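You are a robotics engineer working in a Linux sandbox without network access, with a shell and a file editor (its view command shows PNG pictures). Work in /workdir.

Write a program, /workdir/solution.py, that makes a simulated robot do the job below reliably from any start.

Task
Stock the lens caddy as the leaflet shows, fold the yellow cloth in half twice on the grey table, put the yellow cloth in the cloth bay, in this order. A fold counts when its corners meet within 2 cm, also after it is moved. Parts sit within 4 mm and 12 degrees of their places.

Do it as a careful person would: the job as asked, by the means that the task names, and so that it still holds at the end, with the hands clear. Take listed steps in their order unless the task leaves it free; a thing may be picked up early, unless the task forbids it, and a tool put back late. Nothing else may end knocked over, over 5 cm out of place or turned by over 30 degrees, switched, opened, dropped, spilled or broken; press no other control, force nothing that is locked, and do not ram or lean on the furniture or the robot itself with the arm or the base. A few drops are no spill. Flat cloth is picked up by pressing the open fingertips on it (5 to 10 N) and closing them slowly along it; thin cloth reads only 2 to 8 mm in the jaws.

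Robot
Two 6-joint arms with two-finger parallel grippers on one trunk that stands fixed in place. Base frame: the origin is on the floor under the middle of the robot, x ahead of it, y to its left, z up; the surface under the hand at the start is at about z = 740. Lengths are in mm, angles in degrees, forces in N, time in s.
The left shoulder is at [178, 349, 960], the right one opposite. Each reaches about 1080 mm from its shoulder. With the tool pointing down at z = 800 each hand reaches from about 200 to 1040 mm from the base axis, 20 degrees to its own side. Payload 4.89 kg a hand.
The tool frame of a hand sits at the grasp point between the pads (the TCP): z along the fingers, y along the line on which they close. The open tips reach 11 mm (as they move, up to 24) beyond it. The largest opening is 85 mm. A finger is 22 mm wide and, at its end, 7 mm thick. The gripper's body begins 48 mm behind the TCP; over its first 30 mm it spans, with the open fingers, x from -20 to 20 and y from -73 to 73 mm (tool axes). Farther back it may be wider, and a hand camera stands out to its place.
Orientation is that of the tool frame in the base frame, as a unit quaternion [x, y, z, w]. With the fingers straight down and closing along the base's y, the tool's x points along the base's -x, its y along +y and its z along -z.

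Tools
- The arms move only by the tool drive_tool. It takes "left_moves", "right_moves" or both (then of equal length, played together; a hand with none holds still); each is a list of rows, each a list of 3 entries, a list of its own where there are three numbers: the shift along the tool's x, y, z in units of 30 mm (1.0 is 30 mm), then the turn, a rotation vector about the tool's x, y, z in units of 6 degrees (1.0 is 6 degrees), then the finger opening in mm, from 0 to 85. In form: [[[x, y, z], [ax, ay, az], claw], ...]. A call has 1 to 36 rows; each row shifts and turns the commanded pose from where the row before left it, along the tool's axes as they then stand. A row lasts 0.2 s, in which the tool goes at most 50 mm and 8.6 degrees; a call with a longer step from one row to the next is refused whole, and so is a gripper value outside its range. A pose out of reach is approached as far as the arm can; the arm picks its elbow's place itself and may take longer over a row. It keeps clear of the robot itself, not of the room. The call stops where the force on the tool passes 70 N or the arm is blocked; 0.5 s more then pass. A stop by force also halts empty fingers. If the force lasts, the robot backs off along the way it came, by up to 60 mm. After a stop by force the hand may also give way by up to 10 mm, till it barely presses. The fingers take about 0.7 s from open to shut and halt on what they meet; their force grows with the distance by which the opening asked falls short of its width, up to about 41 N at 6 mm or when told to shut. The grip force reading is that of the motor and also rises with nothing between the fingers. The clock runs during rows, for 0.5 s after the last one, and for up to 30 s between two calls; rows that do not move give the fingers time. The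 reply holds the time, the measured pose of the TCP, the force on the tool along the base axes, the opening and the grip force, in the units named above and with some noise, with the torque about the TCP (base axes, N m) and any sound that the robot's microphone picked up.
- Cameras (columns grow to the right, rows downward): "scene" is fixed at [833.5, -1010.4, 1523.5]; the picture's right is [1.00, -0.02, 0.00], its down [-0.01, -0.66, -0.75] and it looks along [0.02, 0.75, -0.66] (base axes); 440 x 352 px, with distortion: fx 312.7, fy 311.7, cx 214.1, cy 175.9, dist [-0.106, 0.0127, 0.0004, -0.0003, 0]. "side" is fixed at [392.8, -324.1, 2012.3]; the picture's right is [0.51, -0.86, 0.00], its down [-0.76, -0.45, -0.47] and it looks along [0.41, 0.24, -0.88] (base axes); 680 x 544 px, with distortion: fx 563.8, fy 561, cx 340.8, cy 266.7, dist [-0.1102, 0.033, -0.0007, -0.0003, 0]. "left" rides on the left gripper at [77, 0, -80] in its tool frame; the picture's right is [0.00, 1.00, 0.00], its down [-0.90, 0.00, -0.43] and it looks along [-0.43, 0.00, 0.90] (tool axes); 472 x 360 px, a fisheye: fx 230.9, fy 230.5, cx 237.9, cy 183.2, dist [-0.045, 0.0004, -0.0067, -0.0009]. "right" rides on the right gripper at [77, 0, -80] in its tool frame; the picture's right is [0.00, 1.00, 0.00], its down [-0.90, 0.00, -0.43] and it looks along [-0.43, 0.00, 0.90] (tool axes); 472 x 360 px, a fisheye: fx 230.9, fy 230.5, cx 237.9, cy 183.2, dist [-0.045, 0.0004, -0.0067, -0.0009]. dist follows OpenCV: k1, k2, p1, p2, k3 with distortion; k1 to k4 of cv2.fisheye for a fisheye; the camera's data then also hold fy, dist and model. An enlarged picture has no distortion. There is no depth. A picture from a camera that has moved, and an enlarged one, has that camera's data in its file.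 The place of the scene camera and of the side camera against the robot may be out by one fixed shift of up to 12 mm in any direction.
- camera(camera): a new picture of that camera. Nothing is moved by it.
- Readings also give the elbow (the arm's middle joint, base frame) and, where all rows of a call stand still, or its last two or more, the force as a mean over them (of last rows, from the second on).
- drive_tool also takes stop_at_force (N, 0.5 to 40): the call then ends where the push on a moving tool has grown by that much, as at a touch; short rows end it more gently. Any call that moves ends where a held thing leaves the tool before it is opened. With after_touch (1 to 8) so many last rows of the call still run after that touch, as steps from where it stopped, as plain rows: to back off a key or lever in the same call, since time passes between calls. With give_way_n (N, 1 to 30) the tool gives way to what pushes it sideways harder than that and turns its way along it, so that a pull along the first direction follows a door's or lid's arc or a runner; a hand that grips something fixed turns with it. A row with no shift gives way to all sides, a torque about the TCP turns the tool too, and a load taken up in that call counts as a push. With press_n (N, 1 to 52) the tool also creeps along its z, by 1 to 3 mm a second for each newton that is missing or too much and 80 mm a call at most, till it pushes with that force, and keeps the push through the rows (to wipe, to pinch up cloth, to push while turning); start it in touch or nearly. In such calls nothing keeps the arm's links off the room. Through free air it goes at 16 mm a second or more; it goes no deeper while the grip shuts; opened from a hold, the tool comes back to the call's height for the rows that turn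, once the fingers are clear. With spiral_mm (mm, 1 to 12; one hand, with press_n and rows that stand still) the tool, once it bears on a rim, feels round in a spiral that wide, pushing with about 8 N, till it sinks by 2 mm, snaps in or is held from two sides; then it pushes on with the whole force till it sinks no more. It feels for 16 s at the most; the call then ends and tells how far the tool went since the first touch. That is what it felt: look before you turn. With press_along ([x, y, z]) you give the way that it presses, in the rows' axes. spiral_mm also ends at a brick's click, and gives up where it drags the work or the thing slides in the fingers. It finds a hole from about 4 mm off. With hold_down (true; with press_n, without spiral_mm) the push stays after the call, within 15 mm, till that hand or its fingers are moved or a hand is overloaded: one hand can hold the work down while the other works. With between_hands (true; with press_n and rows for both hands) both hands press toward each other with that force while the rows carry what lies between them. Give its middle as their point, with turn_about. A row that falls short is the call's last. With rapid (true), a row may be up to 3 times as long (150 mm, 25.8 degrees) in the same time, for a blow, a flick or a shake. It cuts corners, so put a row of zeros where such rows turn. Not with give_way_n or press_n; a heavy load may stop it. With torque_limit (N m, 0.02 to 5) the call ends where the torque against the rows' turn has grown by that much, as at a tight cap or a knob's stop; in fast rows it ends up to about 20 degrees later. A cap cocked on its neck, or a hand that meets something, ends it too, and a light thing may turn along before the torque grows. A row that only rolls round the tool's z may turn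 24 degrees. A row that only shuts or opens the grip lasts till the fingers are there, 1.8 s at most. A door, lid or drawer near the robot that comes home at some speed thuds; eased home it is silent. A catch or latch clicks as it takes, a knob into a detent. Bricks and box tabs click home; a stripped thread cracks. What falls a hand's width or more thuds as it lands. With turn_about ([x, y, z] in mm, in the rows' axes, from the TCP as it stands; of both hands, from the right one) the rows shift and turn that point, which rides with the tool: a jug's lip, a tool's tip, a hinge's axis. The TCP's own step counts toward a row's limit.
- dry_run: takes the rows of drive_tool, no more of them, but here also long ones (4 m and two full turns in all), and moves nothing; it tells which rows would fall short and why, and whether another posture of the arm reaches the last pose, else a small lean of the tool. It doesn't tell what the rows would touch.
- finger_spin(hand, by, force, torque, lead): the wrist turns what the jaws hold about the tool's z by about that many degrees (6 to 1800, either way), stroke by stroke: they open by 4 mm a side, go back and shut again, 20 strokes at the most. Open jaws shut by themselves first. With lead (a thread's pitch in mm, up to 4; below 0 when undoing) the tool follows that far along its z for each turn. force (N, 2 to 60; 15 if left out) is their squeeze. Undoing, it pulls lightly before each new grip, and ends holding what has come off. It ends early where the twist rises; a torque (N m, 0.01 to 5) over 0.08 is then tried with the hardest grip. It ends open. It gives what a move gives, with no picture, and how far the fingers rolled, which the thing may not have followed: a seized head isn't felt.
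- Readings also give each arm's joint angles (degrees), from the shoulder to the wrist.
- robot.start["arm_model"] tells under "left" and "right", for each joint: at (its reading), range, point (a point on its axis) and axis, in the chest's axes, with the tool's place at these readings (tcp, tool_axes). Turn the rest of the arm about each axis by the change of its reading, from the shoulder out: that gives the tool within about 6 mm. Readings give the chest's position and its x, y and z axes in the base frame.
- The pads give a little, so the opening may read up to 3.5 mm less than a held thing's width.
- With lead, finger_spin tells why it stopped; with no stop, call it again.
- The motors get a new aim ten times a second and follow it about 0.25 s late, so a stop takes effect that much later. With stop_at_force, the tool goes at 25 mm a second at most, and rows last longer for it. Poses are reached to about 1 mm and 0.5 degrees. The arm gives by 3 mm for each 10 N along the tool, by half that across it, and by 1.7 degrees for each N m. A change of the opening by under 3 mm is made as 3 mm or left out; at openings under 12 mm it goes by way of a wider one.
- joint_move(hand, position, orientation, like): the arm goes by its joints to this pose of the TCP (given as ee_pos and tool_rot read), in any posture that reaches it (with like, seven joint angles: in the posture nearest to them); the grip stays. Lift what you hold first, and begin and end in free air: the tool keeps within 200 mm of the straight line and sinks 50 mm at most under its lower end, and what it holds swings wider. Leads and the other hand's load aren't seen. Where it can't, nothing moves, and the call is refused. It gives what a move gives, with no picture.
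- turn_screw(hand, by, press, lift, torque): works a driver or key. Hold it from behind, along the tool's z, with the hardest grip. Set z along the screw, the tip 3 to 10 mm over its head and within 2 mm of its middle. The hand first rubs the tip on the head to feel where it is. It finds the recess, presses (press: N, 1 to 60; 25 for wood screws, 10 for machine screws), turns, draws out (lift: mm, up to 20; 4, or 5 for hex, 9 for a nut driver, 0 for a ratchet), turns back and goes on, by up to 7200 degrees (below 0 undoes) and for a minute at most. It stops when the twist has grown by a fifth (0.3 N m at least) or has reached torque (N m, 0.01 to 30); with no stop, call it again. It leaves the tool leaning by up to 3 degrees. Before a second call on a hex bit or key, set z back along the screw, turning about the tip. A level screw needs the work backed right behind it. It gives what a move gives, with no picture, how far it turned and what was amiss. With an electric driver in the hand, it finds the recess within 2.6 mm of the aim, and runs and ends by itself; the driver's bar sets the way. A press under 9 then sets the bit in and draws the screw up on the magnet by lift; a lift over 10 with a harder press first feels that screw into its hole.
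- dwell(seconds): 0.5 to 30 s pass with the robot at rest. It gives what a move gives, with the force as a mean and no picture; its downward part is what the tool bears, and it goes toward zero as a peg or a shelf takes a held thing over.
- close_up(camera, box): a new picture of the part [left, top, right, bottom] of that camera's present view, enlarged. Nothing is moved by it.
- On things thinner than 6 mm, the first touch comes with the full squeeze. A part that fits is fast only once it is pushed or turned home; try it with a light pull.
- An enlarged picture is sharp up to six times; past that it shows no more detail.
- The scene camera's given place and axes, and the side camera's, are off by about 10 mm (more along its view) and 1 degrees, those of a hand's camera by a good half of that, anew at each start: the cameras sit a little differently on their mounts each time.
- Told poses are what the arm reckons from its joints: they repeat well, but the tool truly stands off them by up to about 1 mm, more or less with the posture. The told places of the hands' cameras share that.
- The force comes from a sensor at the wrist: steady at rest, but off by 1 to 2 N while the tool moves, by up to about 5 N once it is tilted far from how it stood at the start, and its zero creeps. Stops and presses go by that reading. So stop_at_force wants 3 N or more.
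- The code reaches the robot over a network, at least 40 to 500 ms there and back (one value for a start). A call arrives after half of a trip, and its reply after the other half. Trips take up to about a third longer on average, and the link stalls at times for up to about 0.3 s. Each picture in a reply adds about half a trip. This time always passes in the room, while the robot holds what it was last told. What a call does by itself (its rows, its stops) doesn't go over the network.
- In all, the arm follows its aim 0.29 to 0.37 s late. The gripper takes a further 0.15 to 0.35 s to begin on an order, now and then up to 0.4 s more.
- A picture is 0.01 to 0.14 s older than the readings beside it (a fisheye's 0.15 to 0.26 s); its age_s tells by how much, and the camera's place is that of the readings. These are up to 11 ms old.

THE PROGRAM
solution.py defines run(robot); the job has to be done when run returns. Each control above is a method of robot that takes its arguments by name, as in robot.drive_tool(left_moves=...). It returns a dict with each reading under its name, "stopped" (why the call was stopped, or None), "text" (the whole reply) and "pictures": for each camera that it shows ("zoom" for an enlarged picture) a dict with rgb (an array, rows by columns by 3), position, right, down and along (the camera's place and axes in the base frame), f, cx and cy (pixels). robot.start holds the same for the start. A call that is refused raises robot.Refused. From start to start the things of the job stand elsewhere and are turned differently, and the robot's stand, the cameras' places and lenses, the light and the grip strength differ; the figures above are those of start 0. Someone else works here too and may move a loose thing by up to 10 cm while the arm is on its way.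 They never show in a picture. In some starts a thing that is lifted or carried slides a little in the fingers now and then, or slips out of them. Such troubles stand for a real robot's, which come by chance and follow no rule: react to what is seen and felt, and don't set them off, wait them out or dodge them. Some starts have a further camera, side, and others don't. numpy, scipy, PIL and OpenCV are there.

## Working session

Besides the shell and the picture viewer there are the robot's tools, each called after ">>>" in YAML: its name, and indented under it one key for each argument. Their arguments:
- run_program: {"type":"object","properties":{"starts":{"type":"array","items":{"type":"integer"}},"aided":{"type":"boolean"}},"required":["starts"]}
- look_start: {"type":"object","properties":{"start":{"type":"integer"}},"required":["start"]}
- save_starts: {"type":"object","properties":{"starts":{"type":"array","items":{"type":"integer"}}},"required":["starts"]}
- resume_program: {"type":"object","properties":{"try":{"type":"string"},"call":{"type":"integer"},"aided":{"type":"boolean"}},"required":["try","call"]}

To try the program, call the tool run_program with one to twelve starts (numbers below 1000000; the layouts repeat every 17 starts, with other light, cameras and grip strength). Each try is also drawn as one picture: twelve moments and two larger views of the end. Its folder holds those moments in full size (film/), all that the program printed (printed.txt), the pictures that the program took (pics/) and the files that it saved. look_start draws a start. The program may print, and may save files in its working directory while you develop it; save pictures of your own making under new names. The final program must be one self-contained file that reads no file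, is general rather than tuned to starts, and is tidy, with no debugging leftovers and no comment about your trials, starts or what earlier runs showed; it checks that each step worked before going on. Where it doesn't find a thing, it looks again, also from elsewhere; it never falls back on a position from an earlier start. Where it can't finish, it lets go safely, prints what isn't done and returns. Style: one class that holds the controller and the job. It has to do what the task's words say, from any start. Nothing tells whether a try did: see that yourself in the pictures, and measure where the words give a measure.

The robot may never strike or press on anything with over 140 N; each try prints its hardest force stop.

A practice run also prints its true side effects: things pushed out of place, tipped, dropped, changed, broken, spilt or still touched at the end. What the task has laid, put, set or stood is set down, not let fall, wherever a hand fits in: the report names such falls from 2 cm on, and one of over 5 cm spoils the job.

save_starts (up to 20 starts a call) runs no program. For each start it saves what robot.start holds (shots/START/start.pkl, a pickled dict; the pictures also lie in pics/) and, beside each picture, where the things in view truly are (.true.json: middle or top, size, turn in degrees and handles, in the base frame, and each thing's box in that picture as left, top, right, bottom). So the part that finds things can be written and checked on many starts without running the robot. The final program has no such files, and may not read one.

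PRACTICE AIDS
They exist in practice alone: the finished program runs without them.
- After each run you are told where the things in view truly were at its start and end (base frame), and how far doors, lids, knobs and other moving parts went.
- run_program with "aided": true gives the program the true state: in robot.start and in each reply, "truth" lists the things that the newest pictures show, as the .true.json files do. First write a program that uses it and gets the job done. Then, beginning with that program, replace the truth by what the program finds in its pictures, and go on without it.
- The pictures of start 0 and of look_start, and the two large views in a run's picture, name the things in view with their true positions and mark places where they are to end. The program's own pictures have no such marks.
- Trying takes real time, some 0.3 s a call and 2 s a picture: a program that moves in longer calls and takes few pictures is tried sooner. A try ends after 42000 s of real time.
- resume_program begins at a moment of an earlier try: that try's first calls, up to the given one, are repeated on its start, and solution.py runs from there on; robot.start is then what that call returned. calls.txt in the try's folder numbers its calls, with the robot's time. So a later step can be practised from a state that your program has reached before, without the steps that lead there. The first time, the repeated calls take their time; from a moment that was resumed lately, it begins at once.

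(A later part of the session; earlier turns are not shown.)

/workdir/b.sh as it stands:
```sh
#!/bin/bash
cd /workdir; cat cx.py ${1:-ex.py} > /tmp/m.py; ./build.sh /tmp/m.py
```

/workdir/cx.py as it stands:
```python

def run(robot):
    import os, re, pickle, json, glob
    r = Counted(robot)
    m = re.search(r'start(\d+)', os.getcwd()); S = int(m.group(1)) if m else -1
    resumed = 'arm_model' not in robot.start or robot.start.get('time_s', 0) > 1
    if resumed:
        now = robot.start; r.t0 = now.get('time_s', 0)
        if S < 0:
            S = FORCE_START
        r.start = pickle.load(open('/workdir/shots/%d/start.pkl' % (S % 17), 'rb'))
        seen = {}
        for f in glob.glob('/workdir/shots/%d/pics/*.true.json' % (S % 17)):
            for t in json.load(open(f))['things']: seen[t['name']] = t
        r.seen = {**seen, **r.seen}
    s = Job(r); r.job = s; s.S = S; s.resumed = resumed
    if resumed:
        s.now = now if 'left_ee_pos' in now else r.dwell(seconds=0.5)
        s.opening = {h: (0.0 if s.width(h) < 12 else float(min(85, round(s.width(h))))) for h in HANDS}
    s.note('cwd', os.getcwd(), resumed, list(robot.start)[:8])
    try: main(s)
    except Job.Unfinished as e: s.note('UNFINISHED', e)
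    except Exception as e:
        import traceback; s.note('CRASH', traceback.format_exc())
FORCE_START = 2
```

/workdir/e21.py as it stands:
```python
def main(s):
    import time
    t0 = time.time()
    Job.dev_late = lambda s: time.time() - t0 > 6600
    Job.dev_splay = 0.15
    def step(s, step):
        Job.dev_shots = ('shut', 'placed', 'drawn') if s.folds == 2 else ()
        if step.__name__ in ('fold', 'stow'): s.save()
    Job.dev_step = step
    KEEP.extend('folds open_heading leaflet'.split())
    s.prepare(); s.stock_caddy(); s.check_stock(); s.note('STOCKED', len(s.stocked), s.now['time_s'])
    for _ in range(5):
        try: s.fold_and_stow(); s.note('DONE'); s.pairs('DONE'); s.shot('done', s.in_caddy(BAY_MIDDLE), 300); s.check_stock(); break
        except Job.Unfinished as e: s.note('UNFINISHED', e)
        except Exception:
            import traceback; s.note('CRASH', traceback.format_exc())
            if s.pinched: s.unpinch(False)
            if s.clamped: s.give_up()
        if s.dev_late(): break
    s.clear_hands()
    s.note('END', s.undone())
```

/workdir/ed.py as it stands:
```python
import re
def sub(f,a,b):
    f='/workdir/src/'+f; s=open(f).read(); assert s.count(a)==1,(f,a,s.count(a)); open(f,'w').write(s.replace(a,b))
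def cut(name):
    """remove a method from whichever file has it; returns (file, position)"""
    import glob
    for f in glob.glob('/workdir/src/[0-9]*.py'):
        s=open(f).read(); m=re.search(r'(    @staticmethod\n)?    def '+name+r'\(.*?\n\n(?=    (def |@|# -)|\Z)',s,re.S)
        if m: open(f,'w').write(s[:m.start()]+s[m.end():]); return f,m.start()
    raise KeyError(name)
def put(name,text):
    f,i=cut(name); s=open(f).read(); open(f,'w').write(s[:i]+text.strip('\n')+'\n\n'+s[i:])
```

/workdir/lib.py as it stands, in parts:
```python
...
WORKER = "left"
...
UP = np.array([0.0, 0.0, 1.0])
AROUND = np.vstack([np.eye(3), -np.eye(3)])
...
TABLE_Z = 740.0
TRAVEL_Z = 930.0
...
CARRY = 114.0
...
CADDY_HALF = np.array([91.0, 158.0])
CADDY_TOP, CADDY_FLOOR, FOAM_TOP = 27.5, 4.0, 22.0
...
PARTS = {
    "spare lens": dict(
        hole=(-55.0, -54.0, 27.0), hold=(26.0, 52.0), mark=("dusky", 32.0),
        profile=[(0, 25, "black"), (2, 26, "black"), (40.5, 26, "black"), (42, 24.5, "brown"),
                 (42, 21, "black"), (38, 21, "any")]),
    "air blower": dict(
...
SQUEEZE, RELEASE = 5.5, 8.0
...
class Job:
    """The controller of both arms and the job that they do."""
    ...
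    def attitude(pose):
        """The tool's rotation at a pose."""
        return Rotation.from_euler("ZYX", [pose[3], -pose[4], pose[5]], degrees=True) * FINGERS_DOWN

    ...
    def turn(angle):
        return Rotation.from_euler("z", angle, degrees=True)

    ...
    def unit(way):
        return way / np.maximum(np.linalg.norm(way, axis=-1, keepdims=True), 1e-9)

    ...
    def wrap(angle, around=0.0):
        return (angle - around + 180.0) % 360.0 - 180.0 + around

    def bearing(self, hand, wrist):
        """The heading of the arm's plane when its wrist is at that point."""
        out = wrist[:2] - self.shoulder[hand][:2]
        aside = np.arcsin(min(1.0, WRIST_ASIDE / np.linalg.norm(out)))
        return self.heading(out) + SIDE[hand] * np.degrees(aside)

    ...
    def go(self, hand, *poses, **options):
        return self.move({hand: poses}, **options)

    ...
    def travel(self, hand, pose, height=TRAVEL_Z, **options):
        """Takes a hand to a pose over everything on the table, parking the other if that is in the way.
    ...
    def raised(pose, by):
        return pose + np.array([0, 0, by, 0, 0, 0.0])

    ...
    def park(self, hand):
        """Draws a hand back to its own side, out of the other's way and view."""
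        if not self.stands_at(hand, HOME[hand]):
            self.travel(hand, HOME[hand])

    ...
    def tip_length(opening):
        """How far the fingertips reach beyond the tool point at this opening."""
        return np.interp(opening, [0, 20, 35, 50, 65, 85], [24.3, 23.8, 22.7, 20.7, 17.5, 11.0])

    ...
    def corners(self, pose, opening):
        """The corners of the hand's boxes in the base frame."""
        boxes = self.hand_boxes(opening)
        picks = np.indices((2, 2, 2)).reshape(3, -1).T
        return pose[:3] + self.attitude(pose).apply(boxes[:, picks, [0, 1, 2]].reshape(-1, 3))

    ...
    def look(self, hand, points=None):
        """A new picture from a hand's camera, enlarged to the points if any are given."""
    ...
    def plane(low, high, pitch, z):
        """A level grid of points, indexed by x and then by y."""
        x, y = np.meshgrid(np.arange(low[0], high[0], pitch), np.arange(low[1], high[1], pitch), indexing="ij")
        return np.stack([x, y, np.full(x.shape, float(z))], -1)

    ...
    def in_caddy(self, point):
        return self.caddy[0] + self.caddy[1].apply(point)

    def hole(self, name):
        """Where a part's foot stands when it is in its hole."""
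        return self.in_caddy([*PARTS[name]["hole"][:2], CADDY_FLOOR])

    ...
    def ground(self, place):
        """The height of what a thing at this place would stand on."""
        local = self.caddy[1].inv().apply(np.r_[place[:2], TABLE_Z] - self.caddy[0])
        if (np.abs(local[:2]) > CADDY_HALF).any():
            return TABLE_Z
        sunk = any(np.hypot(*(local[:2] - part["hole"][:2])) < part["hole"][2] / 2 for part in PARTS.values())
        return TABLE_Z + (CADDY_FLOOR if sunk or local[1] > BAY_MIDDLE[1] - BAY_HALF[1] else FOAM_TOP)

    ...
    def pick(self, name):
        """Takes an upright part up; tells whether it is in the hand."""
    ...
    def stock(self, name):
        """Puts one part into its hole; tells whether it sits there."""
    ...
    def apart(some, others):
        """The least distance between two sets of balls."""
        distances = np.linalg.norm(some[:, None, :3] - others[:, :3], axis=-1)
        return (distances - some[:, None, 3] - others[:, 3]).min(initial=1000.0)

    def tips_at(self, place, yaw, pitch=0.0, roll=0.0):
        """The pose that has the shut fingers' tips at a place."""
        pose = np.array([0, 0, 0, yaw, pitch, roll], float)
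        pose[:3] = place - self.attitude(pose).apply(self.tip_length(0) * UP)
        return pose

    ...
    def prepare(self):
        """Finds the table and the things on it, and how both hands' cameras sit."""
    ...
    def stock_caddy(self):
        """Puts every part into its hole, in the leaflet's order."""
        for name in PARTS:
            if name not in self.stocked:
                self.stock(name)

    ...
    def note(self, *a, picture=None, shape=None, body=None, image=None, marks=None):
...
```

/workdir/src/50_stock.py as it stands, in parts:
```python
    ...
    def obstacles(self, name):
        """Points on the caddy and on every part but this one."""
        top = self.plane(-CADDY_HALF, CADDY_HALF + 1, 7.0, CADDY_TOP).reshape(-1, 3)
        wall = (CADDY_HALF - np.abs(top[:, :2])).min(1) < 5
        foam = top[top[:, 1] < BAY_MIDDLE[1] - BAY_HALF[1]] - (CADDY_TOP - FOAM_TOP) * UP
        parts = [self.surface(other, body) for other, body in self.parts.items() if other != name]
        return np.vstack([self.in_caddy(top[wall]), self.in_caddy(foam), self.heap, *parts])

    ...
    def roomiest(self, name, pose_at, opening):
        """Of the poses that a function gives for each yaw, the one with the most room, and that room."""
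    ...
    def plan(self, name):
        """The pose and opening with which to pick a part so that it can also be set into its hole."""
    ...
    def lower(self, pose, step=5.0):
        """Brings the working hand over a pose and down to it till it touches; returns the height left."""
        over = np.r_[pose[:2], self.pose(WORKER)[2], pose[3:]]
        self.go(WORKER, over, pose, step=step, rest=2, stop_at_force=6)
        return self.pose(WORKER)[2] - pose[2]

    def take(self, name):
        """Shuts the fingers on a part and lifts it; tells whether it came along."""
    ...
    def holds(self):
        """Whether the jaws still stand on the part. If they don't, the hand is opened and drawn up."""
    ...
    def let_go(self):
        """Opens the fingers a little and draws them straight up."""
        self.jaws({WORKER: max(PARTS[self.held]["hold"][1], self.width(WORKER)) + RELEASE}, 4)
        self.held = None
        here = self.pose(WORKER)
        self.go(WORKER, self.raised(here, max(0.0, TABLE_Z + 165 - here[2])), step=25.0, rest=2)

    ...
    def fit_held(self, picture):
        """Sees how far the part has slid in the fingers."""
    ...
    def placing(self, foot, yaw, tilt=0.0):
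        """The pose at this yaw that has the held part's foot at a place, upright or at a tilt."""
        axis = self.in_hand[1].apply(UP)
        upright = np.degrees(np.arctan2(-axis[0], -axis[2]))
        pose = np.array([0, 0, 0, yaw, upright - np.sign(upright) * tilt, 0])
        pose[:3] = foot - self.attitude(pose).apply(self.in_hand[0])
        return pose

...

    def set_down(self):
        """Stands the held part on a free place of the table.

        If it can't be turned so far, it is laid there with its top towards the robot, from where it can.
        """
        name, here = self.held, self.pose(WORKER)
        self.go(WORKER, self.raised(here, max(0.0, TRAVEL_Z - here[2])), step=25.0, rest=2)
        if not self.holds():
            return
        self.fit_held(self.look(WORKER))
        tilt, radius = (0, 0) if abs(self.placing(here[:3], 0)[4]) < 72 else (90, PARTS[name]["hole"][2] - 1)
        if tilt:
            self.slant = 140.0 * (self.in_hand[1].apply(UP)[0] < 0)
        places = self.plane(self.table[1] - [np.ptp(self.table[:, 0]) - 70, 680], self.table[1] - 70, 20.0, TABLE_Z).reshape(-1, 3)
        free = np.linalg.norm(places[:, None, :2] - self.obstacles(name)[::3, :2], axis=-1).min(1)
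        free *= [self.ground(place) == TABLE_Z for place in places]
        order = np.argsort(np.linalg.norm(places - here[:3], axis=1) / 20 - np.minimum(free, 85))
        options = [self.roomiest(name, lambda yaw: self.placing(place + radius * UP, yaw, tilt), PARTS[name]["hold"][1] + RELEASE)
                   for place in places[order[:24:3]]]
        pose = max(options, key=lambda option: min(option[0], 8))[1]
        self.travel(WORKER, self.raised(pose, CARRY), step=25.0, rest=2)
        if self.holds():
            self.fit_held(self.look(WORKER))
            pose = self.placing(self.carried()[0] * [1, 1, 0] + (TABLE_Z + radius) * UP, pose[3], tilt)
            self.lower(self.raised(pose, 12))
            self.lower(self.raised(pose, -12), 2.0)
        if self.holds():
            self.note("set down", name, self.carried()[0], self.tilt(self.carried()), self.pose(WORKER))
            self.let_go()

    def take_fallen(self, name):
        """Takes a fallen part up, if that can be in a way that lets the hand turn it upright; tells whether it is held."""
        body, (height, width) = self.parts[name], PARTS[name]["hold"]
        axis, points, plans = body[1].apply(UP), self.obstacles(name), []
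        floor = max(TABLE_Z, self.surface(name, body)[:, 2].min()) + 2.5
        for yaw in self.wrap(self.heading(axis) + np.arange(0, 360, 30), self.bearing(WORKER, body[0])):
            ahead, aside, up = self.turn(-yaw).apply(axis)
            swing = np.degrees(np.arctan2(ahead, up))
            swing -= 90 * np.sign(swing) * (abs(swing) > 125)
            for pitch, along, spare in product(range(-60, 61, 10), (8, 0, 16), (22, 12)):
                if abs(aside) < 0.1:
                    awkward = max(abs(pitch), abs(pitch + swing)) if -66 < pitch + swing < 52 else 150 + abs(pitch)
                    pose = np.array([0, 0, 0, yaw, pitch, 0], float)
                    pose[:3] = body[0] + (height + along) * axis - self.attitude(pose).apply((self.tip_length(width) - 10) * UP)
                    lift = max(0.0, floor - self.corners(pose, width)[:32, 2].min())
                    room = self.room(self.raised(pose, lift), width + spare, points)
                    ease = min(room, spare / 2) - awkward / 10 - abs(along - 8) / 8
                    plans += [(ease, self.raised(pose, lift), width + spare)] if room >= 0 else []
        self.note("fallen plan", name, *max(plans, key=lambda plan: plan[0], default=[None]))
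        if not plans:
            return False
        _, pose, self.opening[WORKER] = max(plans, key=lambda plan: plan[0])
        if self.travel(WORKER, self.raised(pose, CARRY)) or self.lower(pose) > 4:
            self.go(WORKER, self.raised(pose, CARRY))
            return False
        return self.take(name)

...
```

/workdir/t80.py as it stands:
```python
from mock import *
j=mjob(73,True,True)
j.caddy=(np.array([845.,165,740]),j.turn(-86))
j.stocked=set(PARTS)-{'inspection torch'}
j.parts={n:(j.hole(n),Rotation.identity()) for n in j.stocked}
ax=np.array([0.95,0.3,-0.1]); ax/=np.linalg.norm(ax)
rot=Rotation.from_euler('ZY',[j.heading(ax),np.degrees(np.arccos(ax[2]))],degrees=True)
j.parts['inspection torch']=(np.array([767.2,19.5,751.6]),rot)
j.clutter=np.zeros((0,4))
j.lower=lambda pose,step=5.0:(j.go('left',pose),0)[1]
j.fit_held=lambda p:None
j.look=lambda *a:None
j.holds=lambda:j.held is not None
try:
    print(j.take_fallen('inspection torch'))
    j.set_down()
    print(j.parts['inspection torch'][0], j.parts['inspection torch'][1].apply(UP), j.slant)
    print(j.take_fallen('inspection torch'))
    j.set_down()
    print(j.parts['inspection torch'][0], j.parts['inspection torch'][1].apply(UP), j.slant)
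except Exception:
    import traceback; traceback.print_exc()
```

```bash
cd /workdir && python3 - <<'E'
from ed import *
put('take_fallen','''    def plan_fallen(self, name):
        """The room, pose and opening with which to take a fallen part; best in a way that lets the hand turn it upright."""
        body, (height, width) = self.parts[name], PARTS[name]["hold"]
        axis, points, plans = body[1].apply(UP), self.obstacles(name), [(-np.inf, -1.0, None, None)]
        floor = max(TABLE_Z, self.surface(name, body)[:, 2].min()) + 2.5
        for yaw in self.wrap(self.heading(axis) + np.arange(0, 360, 30), self.bearing(WORKER, body[0])):
            ahead, aside, up = self.turn(-yaw).apply(axis)
            swing = np.degrees(np.arctan2(ahead, up))
            swing -= 90 * np.sign(swing) * (abs(swing) > 125)
            for pitch, along, spare in product(range(-60, 61, 10), (8, 0, 16), (22, 12)) if abs(aside) < 0.1 else ():
                awkward = max(abs(pitch), abs(pitch + swing)) if -66 < pitch + swing < 52 else 150 + abs(pitch)
                pose = self.pads_at(body[0] + (height + along) * axis, width, yaw, pitch)
                pose = self.raised(pose, max(0.0, floor - self.corners(pose, width)[:32, 2].min()))
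                room = self.room(pose, width + spare, points)
                ease = min(room, spare / 2) - 10 * (room < 1) - awkward / 10 - abs(along - 8) / 8
                plans += [(ease, room, pose, width + spare)] if room >= 0 else []
        self.note("fallen plan", name, *max(plans, key=lambda plan: plan[0]))
        return max(plans, key=lambda plan: plan[0])[1:]

    def nudge(self, name):
        """Pushes a part that lies too close to other things into the open with the shut fingertips, if they get at it."""
        surface, points, plans = self.surface(name, self.parts[name]), self.obstacles(name), []
        middle = np.r_[surface.mean(0)[:2], self.ground(surface.mean(0)) + 4]

        def free(shift):
            moved = surface[::3] + shift
            edges = np.min([moved[:, :2] - self.table[0], self.table[1] - moved[:, :2]]) - 50
            return min(70.0, edges, np.linalg.norm(moved[:, None] - points, axis=-1).min())

        for heading, length in product(range(0, 360, 15), (55, 110)):
            way = self.turn(heading).apply(AROUND[0])
            track = middle + np.arange(-80, 0, 2)[:, None] * way
            start = track[np.linalg.norm(track[:, None, :2] - surface[:, :2], axis=-1).min(1) > 17][-1]
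            if min(free(share * length * way) for share in (0.3, 0.6, 1)) > free(0) - 2:
                room, pose = self.roomiest(name, lambda yaw: self.tips_at(start, yaw), 0.0)
                end = pose + np.r_[(length + 6) * way, 0, 0, 0]
                if room > 1 and all(self.room(at, 0.0, points) > 1 for at in np.linspace(pose, end, 5)):
                    plans.append((free(length * way) + free(2 * length * way) / 4 - length / 10, pose, end))
        self.note("nudge", name, *max(plans, key=lambda plan: plan[0], default=[None]))
        if not plans or self.ground(middle) > TABLE_Z + CADDY_FLOOR:
            return False
        _, pose, end = max(plans, key=lambda plan: plan[0])
        self.opening[WORKER] = 0.0
        if not self.travel(WORKER, self.raised(pose, CARRY)) and self.lower(pose) < 4:
            self.go(WORKER, end, step=4.0, stop_at_force=6)
        self.go(WORKER, self.raised(self.pose(WORKER), CARRY), step=25.0)
        return True

    def take_fallen(self, name):
        """Takes a fallen part up, or first makes room for that."""
        room, pose, opening = self.plan_fallen(name)
        if room < 1 and self.nudge(name) or pose is None:
            return
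        self.opening[WORKER] = opening
        if self.travel(WORKER, self.raised(pose, CARRY)) or self.lower(pose) > 4:
            self.go(WORKER, self.raised(pose, CARRY))
        else:
            self.take(name)
''')
put('grasp','''    def pads_at(self, place, width, yaw, pitch):
        """The pose that has the ends of the pads on both sides of a place, this wide apart."""
        pose = np.array([0, 0, 0, yaw, pitch, 0], float)
        pose[:3] = place - self.attitude(pose).apply((self.tip_length(width) - 10) * UP)
        return pose

    def grasp(self, name, foot, yaw, pitch):
        """The pose that has an upright part at this place between the pads."""
        (height, width), lean = PARTS[name]["hold"], np.radians(abs(pitch))
        return self.pads_at(foot + (height + 10 * np.cos(lean) + 11 * np.sin(lean)) * UP, width, yaw, pitch)
''')
sub('50_stock.py','np.minimum(free, 85))','np.minimum(free, 85 + 0.8 * tilt))')
E
./b.sh e21.py; sed -i 's/^try:/j.unshifted=lambda *a:True\ntry:/' t80.py; time python3 t80.py
```

```text
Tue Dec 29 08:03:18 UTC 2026
fallen plan inspection torch -16.0 4.0 [ 800.4   30.   767.9 -162.5  -40.     0. ] 29.0
grip inspection torch 11.5 0.0 [0.0, 0.0, 0.0]
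None
set down inspection torch [807. -90. 739.] 90.0 [ 792.1 -119.5  758.7   63.2  -45.7    0. ]
[807. -90. 739.] [-0.45 -0.89 -0.  ] 0.0
fallen plan inspection torch -7.0 12.0 [ 789.3 -125.1  768.7 -116.8   20.     0. ] 39.0
grip inspection torch 11.5 0.0 [0.0, 0.0, 0.0]
None
set down inspection torch [ 787. -130.  739.] 90.0 [ 820.1 -108.9  768.7   32.5   20.    -0. ]
[ 787. -130.  739.] [0.84 0.54 0.  ] 140.0
real	0m2.359s
user	0m2.502s
sys	0m0.124s
```

```bash
cd /workdir && python3 - <<'E'
from ed import *
put('set_down','''    def free_places(self, name, wanted):
        """Places on the table, those first that are near the hand and have the wanted room round them."""
        low = [self.table[0][0] + 70, self.table[1][1] - 680]
        places = self.plane(low, self.table[1] - 70, 20.0, TABLE_Z).reshape(-1, 3)
        free = np.linalg.norm(places[:, None, :2] - self.obstacles(name)[::3, :2], axis=-1).min(1)
        free *= [self.ground(place) == TABLE_Z for place in places]
        return places[np.argsort(np.linalg.norm(places - self.pose(WORKER)[:3], axis=1) / 20 - np.minimum(free, wanted))]

    def set_down(self):
        """Stands the held part on the table. If it can't be turned so far, it is laid there so that next time it can."""
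        name, here = self.held, self.pose(WORKER)
        self.go(WORKER, self.raised(here, max(0.0, TRAVEL_Z - here[2])), step=25.0, rest=2)
        if not self.holds():
            return
        self.fit_held(self.look(WORKER))
        tilt, radius = (0, 0) if abs(self.placing(here[:3], 0)[4]) < 72 else (90, PARTS[name]["hole"][2] - 1)
        places, points, plans = self.free_places(name, 85 + tilt / 3), self.obstacles(name), []
        for place, turn in product(places[:90:3], (0, 35, -35, 70, -70, 105, -105, 140, -140)):
            pose = self.placing(place + radius * UP, self.bearing(WORKER, place) + turn, tilt)
            ease = self.room(pose, PARTS[name]["hold"][1] + RELEASE, points)
            if tilt:
                ease = min(ease, self.plan_fallen(name, self.borne(pose))[0] + 5) if ease > 3 else ease - 30
            plans.append((ease, pose))
            if ease > 8:
                break
        pose = max(plans, key=lambda plan: plan[0])[1]
        self.travel(WORKER, self.raised(pose, CARRY), step=25.0, rest=2)
        if self.holds():
            self.fit_held(self.look(WORKER))
            pose = self.placing(self.carried()[0] * [1, 1, 0] + (TABLE_Z + radius) * UP, pose[3], tilt)
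            self.lower(self.raised(pose, 12))
            self.lower(self.raised(pose, -12), 2.0)
        if self.holds():
            self.note("set down", name, self.carried()[0], self.tilt(self.carried()), self.pose(WORKER))
            self.let_go()
''')
put('carried','''    def borne(self, pose):
        """The held part as it stands in the room with the hand at a pose."""
        rotation = self.attitude(pose)
        return pose[:3] + rotation.apply(self.in_hand[0]), rotation * self.in_hand[1]

    def carried(self):
        """Brings the held part's place up to date and returns it."""
        self.parts[self.held] = self.borne(self.pose(WORKER))
        return self.parts[self.held]
''')
sub('50_stock.py','''    def plan_fallen(self, name):
        """The room, pose and opening with which to take a fallen part; best in a way that lets the hand turn it upright."""
        body, (height, width) = self.parts[name], PARTS[name]["hold"]
''','''    def plan_fallen(self, name, body):
        """The ease, room, pose and opening of the best grip on a fallen part: one that can turn it upright."""
        height, width = PARTS[name]["hold"]
''')
sub('50_stock.py','''        self.note("fallen plan", name, *max(plans, key=lambda plan: plan[0]))
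        return max(plans, key=lambda plan: plan[0])[1:]''','''        return max(plans, key=lambda plan: plan[0])''')
sub('50_stock.py','''        room, pose, opening = self.plan_fallen(name)
''','''        _, room, pose, opening = self.plan_fallen(name, self.parts[name])
        self.note("fallen plan", name, _, room, pose, opening)
''')
E
./b.sh e21.py; cat >> t80.py <<'E'
import time
print('--- flush cases')
for n,(foot,ax) in [('inspection torch',([780,60,751],[1,.07,0])),('lens brush',([670,150,749],[.07,-1,0])),('air blower',([843.9,9.9,760],[.95,-.3,0])),('swab tube',([900,272,752],[-1,-.07,0])),('wipes tin',([900,40,755],[0,1,0]))]:
    j.held=None; j.park('left')
    j.parts={m:(j.hole(m),Rotation.identity()) for m in PARTS}; ax=j.unit(np.array(ax,float))
    j.parts[n]=(np.array(foot,float),Rotation.from_euler('ZY',[j.heading(ax),90],degrees=True))
    t=time.time(); j.take_fallen(n)
    if j.held: j.set_down(); print(j.parts[n][1].apply(UP).round(2)); j.take_fallen(n); j.held and j.set_down()
    print('cpu',time.time()-t)
E
python3 t80.py
```

```text
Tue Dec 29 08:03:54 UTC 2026
fallen plan inspection torch -16.0 4.0 [ 800.4   30.   767.9 -162.5  -40.     0. ] 29.0
grip inspection torch 11.5 0.0 [0.0, 0.0, 0.0]
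None
set down inspection torch [767. -50. 739.] 90.0 [743.8 -73.6 758.7  45.5 -45.7   0. ]
[767. -50. 739.] [-0.7  -0.71 -0.  ] 0.0
fallen plan inspection torch 6.0 12.0 [ 723.1  -94.6  766.3 -134.5  -50.     0. ] 39.0
grip inspection torch 11.5 0.0 [0.0, 0.0, 0.0]
None
set down inspection torch [727. -90. 728.] 0.0 [703.  -77.1 790.6 -28.2  40.    0. ]
[727. -90. 728.] [-0.  0.  1.] 0.0
--- flush cases
fallen plan inspection torch -25.0 0.0 [831.9  63.6 766.4   4.    0.    0. ] 39.0
nudge inspection torch None
grip inspection torch 11.5 0.0 [0.0, 0.0, 0.0]
set down inspection torch [827. -50. 739.] 90.0 [834.2   1.5 754.4  82.1  -0.    0. ]
[0.14 0.99 0.  ]
fallen plan inspection torch 3.4 9.4 [835.1   8.4 768.7 -97.9  30.    0. ] 39.0
grip inspection torch 11.5 0.0 [0.0, 0.0, 0.0]
set down inspection torch [867. -10. 728.] 0.0 [869.4  19.6 786.9  85.4 -60.    0. ]
cpu 6.985589981079102
fallen plan lens brush -15.0 0.0 [673.3 103.5 766.3 -86.  -50.    0. ] 40.0
nudge lens brush None
grip lens brush 12.5 0.0 [0.0, 0.0, 0.0]
set down lens brush [627.  10. 728.] 0.0 [611.3  17.2 774.6 -24.8  40.    0. ]
[-0.  0.  1.]
fallen plan lens brush 11.0 12.0 [ 627.    10.   777.8 -176.5    0.     0. ] 40.0
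grip lens brush 12.5 0.0 [0.0, 0.0, 0.0]
set down lens brush [627.  10. 728.] 0.0 [627.   10.  777.8 -24.8  -0.    0. ]
cpu 5.785712480545044
fallen plan air blower -5.0 12.0 [877.6  -0.8 772.  -17.5  10.    0. ] 61.0
grip air blower 33.5 0.0 [0.0, 0.0, 0.0]
set down air blower [787. -90. 748.] 90.0 [794.  -55.3 760.   78.6  10.    0. ]
[0.2  0.98 0.  ]
fallen plan air blower 6.0 11.1 [796.2 -44.1 765.2  78.6 -50.    0. ] 61.0
grip air blower 33.5 0.0 [0.0, 0.0, 0.0]
set down air blower [787. -50. 728.] 0.0 [771.3 -43.  774.8 -24.   40.    0. ]
cpu 2.1431005001068115
fallen plan swab tube -5.0 12.0 [850.1 268.5 765.9   4.    0.    0. ] 48.0
grip swab tube 20.5 0.0 [0.0, 0.0, 0.0]
set down swab tube [627. 350. 740.] 90.0 [577.3 344.3 753.9   6.5   0.    0. ]
[-0.99 -0.11 -0.  ]
fallen plan swab tube 6.0 12.0 [560.8 342.4 767.5   6.5  40.    0. ] 48.0
grip swab tube 20.5 0.0 [0.0, 0.0, 0.0]
set down swab tube [627. 350. 728.] 0.0 [654.3 353.1 794.6   6.5 -50.    0. ]
cpu 0.6984941959381104
fallen plan wipes tin -2.7 3.3 [900.  100.  765.7  90.  -50.    0. ] 53.0
grip wipes tin 25.5 0.0 [0.0, 0.0, 0.0]
set down wipes tin [907. -10. 728.] 0.0 [896.9  -6.5 788.  -18.8  40.    0. ]
[-0.  0.  1.]
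fallen plan wipes tin 9.0 12.0 [ 902.8  -11.6  782.2 -159.4  -20.     0. ] 53.0
grip wipes tin 25.5 0.0 [0.0, 0.0, 0.0]
set down wipes tin [907. -10. 728.] 0.0 [904.7  -6.2 782.2 121.2 -20.   -0. ]
cpu 1.2470736503601074
```

```bash
cd /workdir && python3 - <<'E'
from ed import *
put('nudge','''    def nudge(self, name):
        """Pushes a part that lies too close to other things into the open; tells whether the fingers get at it."""
        surface, points, plans = self.surface(name, self.parts[name]), self.obstacles(name), []
        middle = np.r_[surface.mean(0)[:2], TABLE_Z + 4]

        def free(shift):
            moved = surface[::3] + shift
            walls = np.abs(self.caddy[1].inv().apply(moved - self.caddy[0])[:, :2]) - CADDY_HALF
            edges = np.min([moved[:, :2] - self.table[0], self.table[1] - moved[:, :2]]) - 50
            return min(70.0, walls.max(1).min(), edges, np.linalg.norm(moved[:, None] - points, axis=-1).min())

        for angle, length in product(range(0, 360, 30), (55, 110)) if self.ground(middle) == TABLE_Z else ():
            way = self.turn(self.heading(self.parts[name][1].apply(UP)) + angle).apply(AROUND[0])
            if min(free(share * length * way) for share in (0.3, 0.6, 1)) < min(free(0), 15) - 8:
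                continue
            for aside in (0, 11, -11):
                track = middle + aside * np.cross(UP, way) + np.arange(-80, 0, 2)[:, None] * way
                start = track[np.argmax(np.linalg.norm(track[:, None, :2] - surface[:, :2], axis=-1).min(1) < 19) - 1]
                pose = self.roomiest(name, lambda yaw: self.tips_at(start, yaw), 0.0)[1]
                end = pose + np.r_[(length + 6) * way, 0, 0, 0]
                if all(self.room(at, 0.0, points) > 1 for at in np.linspace(pose, end, 5)):
                    plans.append((free(length * way) + free(2 * length * way) / 2 - length / 10, pose, end))
                    break
        self.note("nudge", name, *max(plans, key=lambda plan: plan[0], default=[None]))
        if not plans:
            return False
        _, pose, end = max(plans, key=lambda plan: plan[0])
        self.opening[WORKER] = 0.0
        if not self.travel(WORKER, self.raised(pose, CARRY)) and self.lower(pose) < 4:
            self.go(WORKER, end, step=4.0, stop_at_force=6)
        self.go(WORKER, self.raised(self.pose(WORKER), CARRY), step=25.0)
        return True
''')
E
./b.sh e21.py; python3 t80.py | sed -n '/flush/,$p' | head -12
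```

```text
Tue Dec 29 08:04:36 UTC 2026
--- flush cases
fallen plan inspection torch -25.0 0.0 [831.9  63.6 766.4   4.    0.    0. ] 39.0
nudge inspection torch None
grip inspection torch 11.5 0.0 [0.0, 0.0, 0.0]
set down inspection torch [827. -50. 739.] 90.0 [834.2   1.5 754.4  82.1  -0.    0. ]
[0.14 0.99 0.  ]
fallen plan inspection torch 3.4 9.4 [835.1   8.4 768.7 -97.9  30.    0. ] 39.0
grip inspection torch 11.5 0.0 [0.0, 0.0, 0.0]
set down inspection torch [867. -10. 728.] 0.0 [869.4  19.6 786.9  85.4 -60.    0. ]
cpu 8.400527238845825
fallen plan lens brush -15.0 0.0 [673.3 103.5 766.3 -86.  -50.    0. ] 40.0
nudge lens brush 45.4 [668.6 170.  768.3  -0.6   0.    0. ] [676.7  54.2 768.3  -0.6   0.    0. ]
```

```bash
cd /workdir && python3 - <<'E'
from ed import *
sub('50_stock.py','''            for aside in (0, 11, -11):
                track = middle + aside * np.cross(UP, way) + np.arange(-80, 0, 2)[:, None] * way
                start = track[np.argmax(np.linalg.norm(track[:, None, :2] - surface[:, :2], axis=-1).min(1) < 19) - 1]
                pose = self.roomiest(name, lambda yaw: self.tips_at(start, yaw), 0.0)[1]
''','''            for aside, turn in product((0, 11, -11), (90, -90)):
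                track = middle + aside * np.cross(UP, way) + np.arange(-80, 0, 2)[:, None] * way
                start = track[np.argmax(np.linalg.norm(track[:, None, :2] - surface[:, :2], axis=-1).min(1) < 19) - 1]
                pose = self.tips_at(start, self.wrap(self.heading(way) + turn, self.bearing(WORKER, start)))
''')
E
./b.sh e21.py; python3 t80.py | sed -n '/flush/,$p' | head -12
```

```text
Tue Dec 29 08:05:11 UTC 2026
--- flush cases
fallen plan inspection torch -25.0 0.0 [831.9  63.6 766.4   4.    0.    0. ] 39.0
nudge inspection torch -6.9 [873.5  55.5 768.3  94.    0.    0. ] [812.7  51.3 768.3  94.    0.    0. ]
cpu 0.9121284484863281
fallen plan lens brush -15.0 0.0 [673.3 103.5 766.3 -86.  -50.    0. ] 40.0
nudge lens brush 45.4 [668.6 170.  768.3   4.    0.    0. ] [676.7  54.2 768.3   4.    0.    0. ]
cpu 1.103611707687378
fallen plan air blower -5.0 12.0 [877.6  -0.8 772.  -17.5  10.    0. ] 61.0
grip air blower 33.5 0.0 [0.0, 0.0, 0.0]
set down air blower [787. -90. 748.] 90.0 [794.  -55.3 760.   78.6  10.    0. ]
[ 0.2   0.98 -0.  ]
fallen plan air blower 6.0 11.1 [796.2 -44.1 765.2  78.6 -50.    0. ] 61.0
```

```bash
cd /workdir && python3 - <<'E'
s=open('e21.py').read()
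s=s.replace("> 6600","> 7400").replace("    Job.dev_splay = 0.15\n","")
s=s.replace("    s.prepare(); s.stock_caddy();","""    s.prepare()
    if s.S % 3 == 0:
        name = ['inspection torch', 'lens brush', 'swab tube', 'lens fluid bottle'][s.S // 3 % 4]
        for n in PARTS:
            if n == name: break
            s.stock(n)
        if s.pick(name):
            pts, opts = s.obstacles(name), []
            r = PARTS[name]['hole'][2]
            for gap in (4, 8, 12, 16, 22):
                for x, y, h in [(sx * (91 + r + gap), y0, hh) for sx in (1, -1) for y0, hh in ((-20, -90), (-100, 90))] + [(x0, -158 - r - gap, hh) for x0, hh in ((-50, 0), (40, 180))]:
                    foot = s.in_caddy([x, y, 5]); hd = s.heading(s.caddy[1].apply(s.turn(h).apply([1, 0, 0])))
                    for yaw, pitch in ((hd, -38), (hd + 180, 38)):
                        pose = np.array([0, 0, 0, s.wrap(yaw, s.bearing('left', foot)), pitch, 0.])
                        pose[:3] = foot - s.attitude(pose).apply(s.in_hand[0])
                        if s.room(pose, PARTS[name]['hold'][1] + 8, pts) > 0.5: opts.append((gap + s.chance.random(), pose))
            if opts:
                g, pose = min(opts, key=lambda o: o[0]); s.note('TIPPING', name, g, pose)
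                s.travel('left', s.raised(pose, CARRY), step=25.0); s.lower(pose); s.let_go(); s.parts.pop(name)
            else: s.set_down()
    s.stock_caddy();""")
open('e22.py','w').write(s)
E
./b.sh e22.py; cp -r src src_old_0810; python3 strip.py
```

```text
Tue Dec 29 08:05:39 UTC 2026
unused local rectangle self
unused local fold cost
unused local stow cost
2491 lines; 56 over 120; longest 135
```

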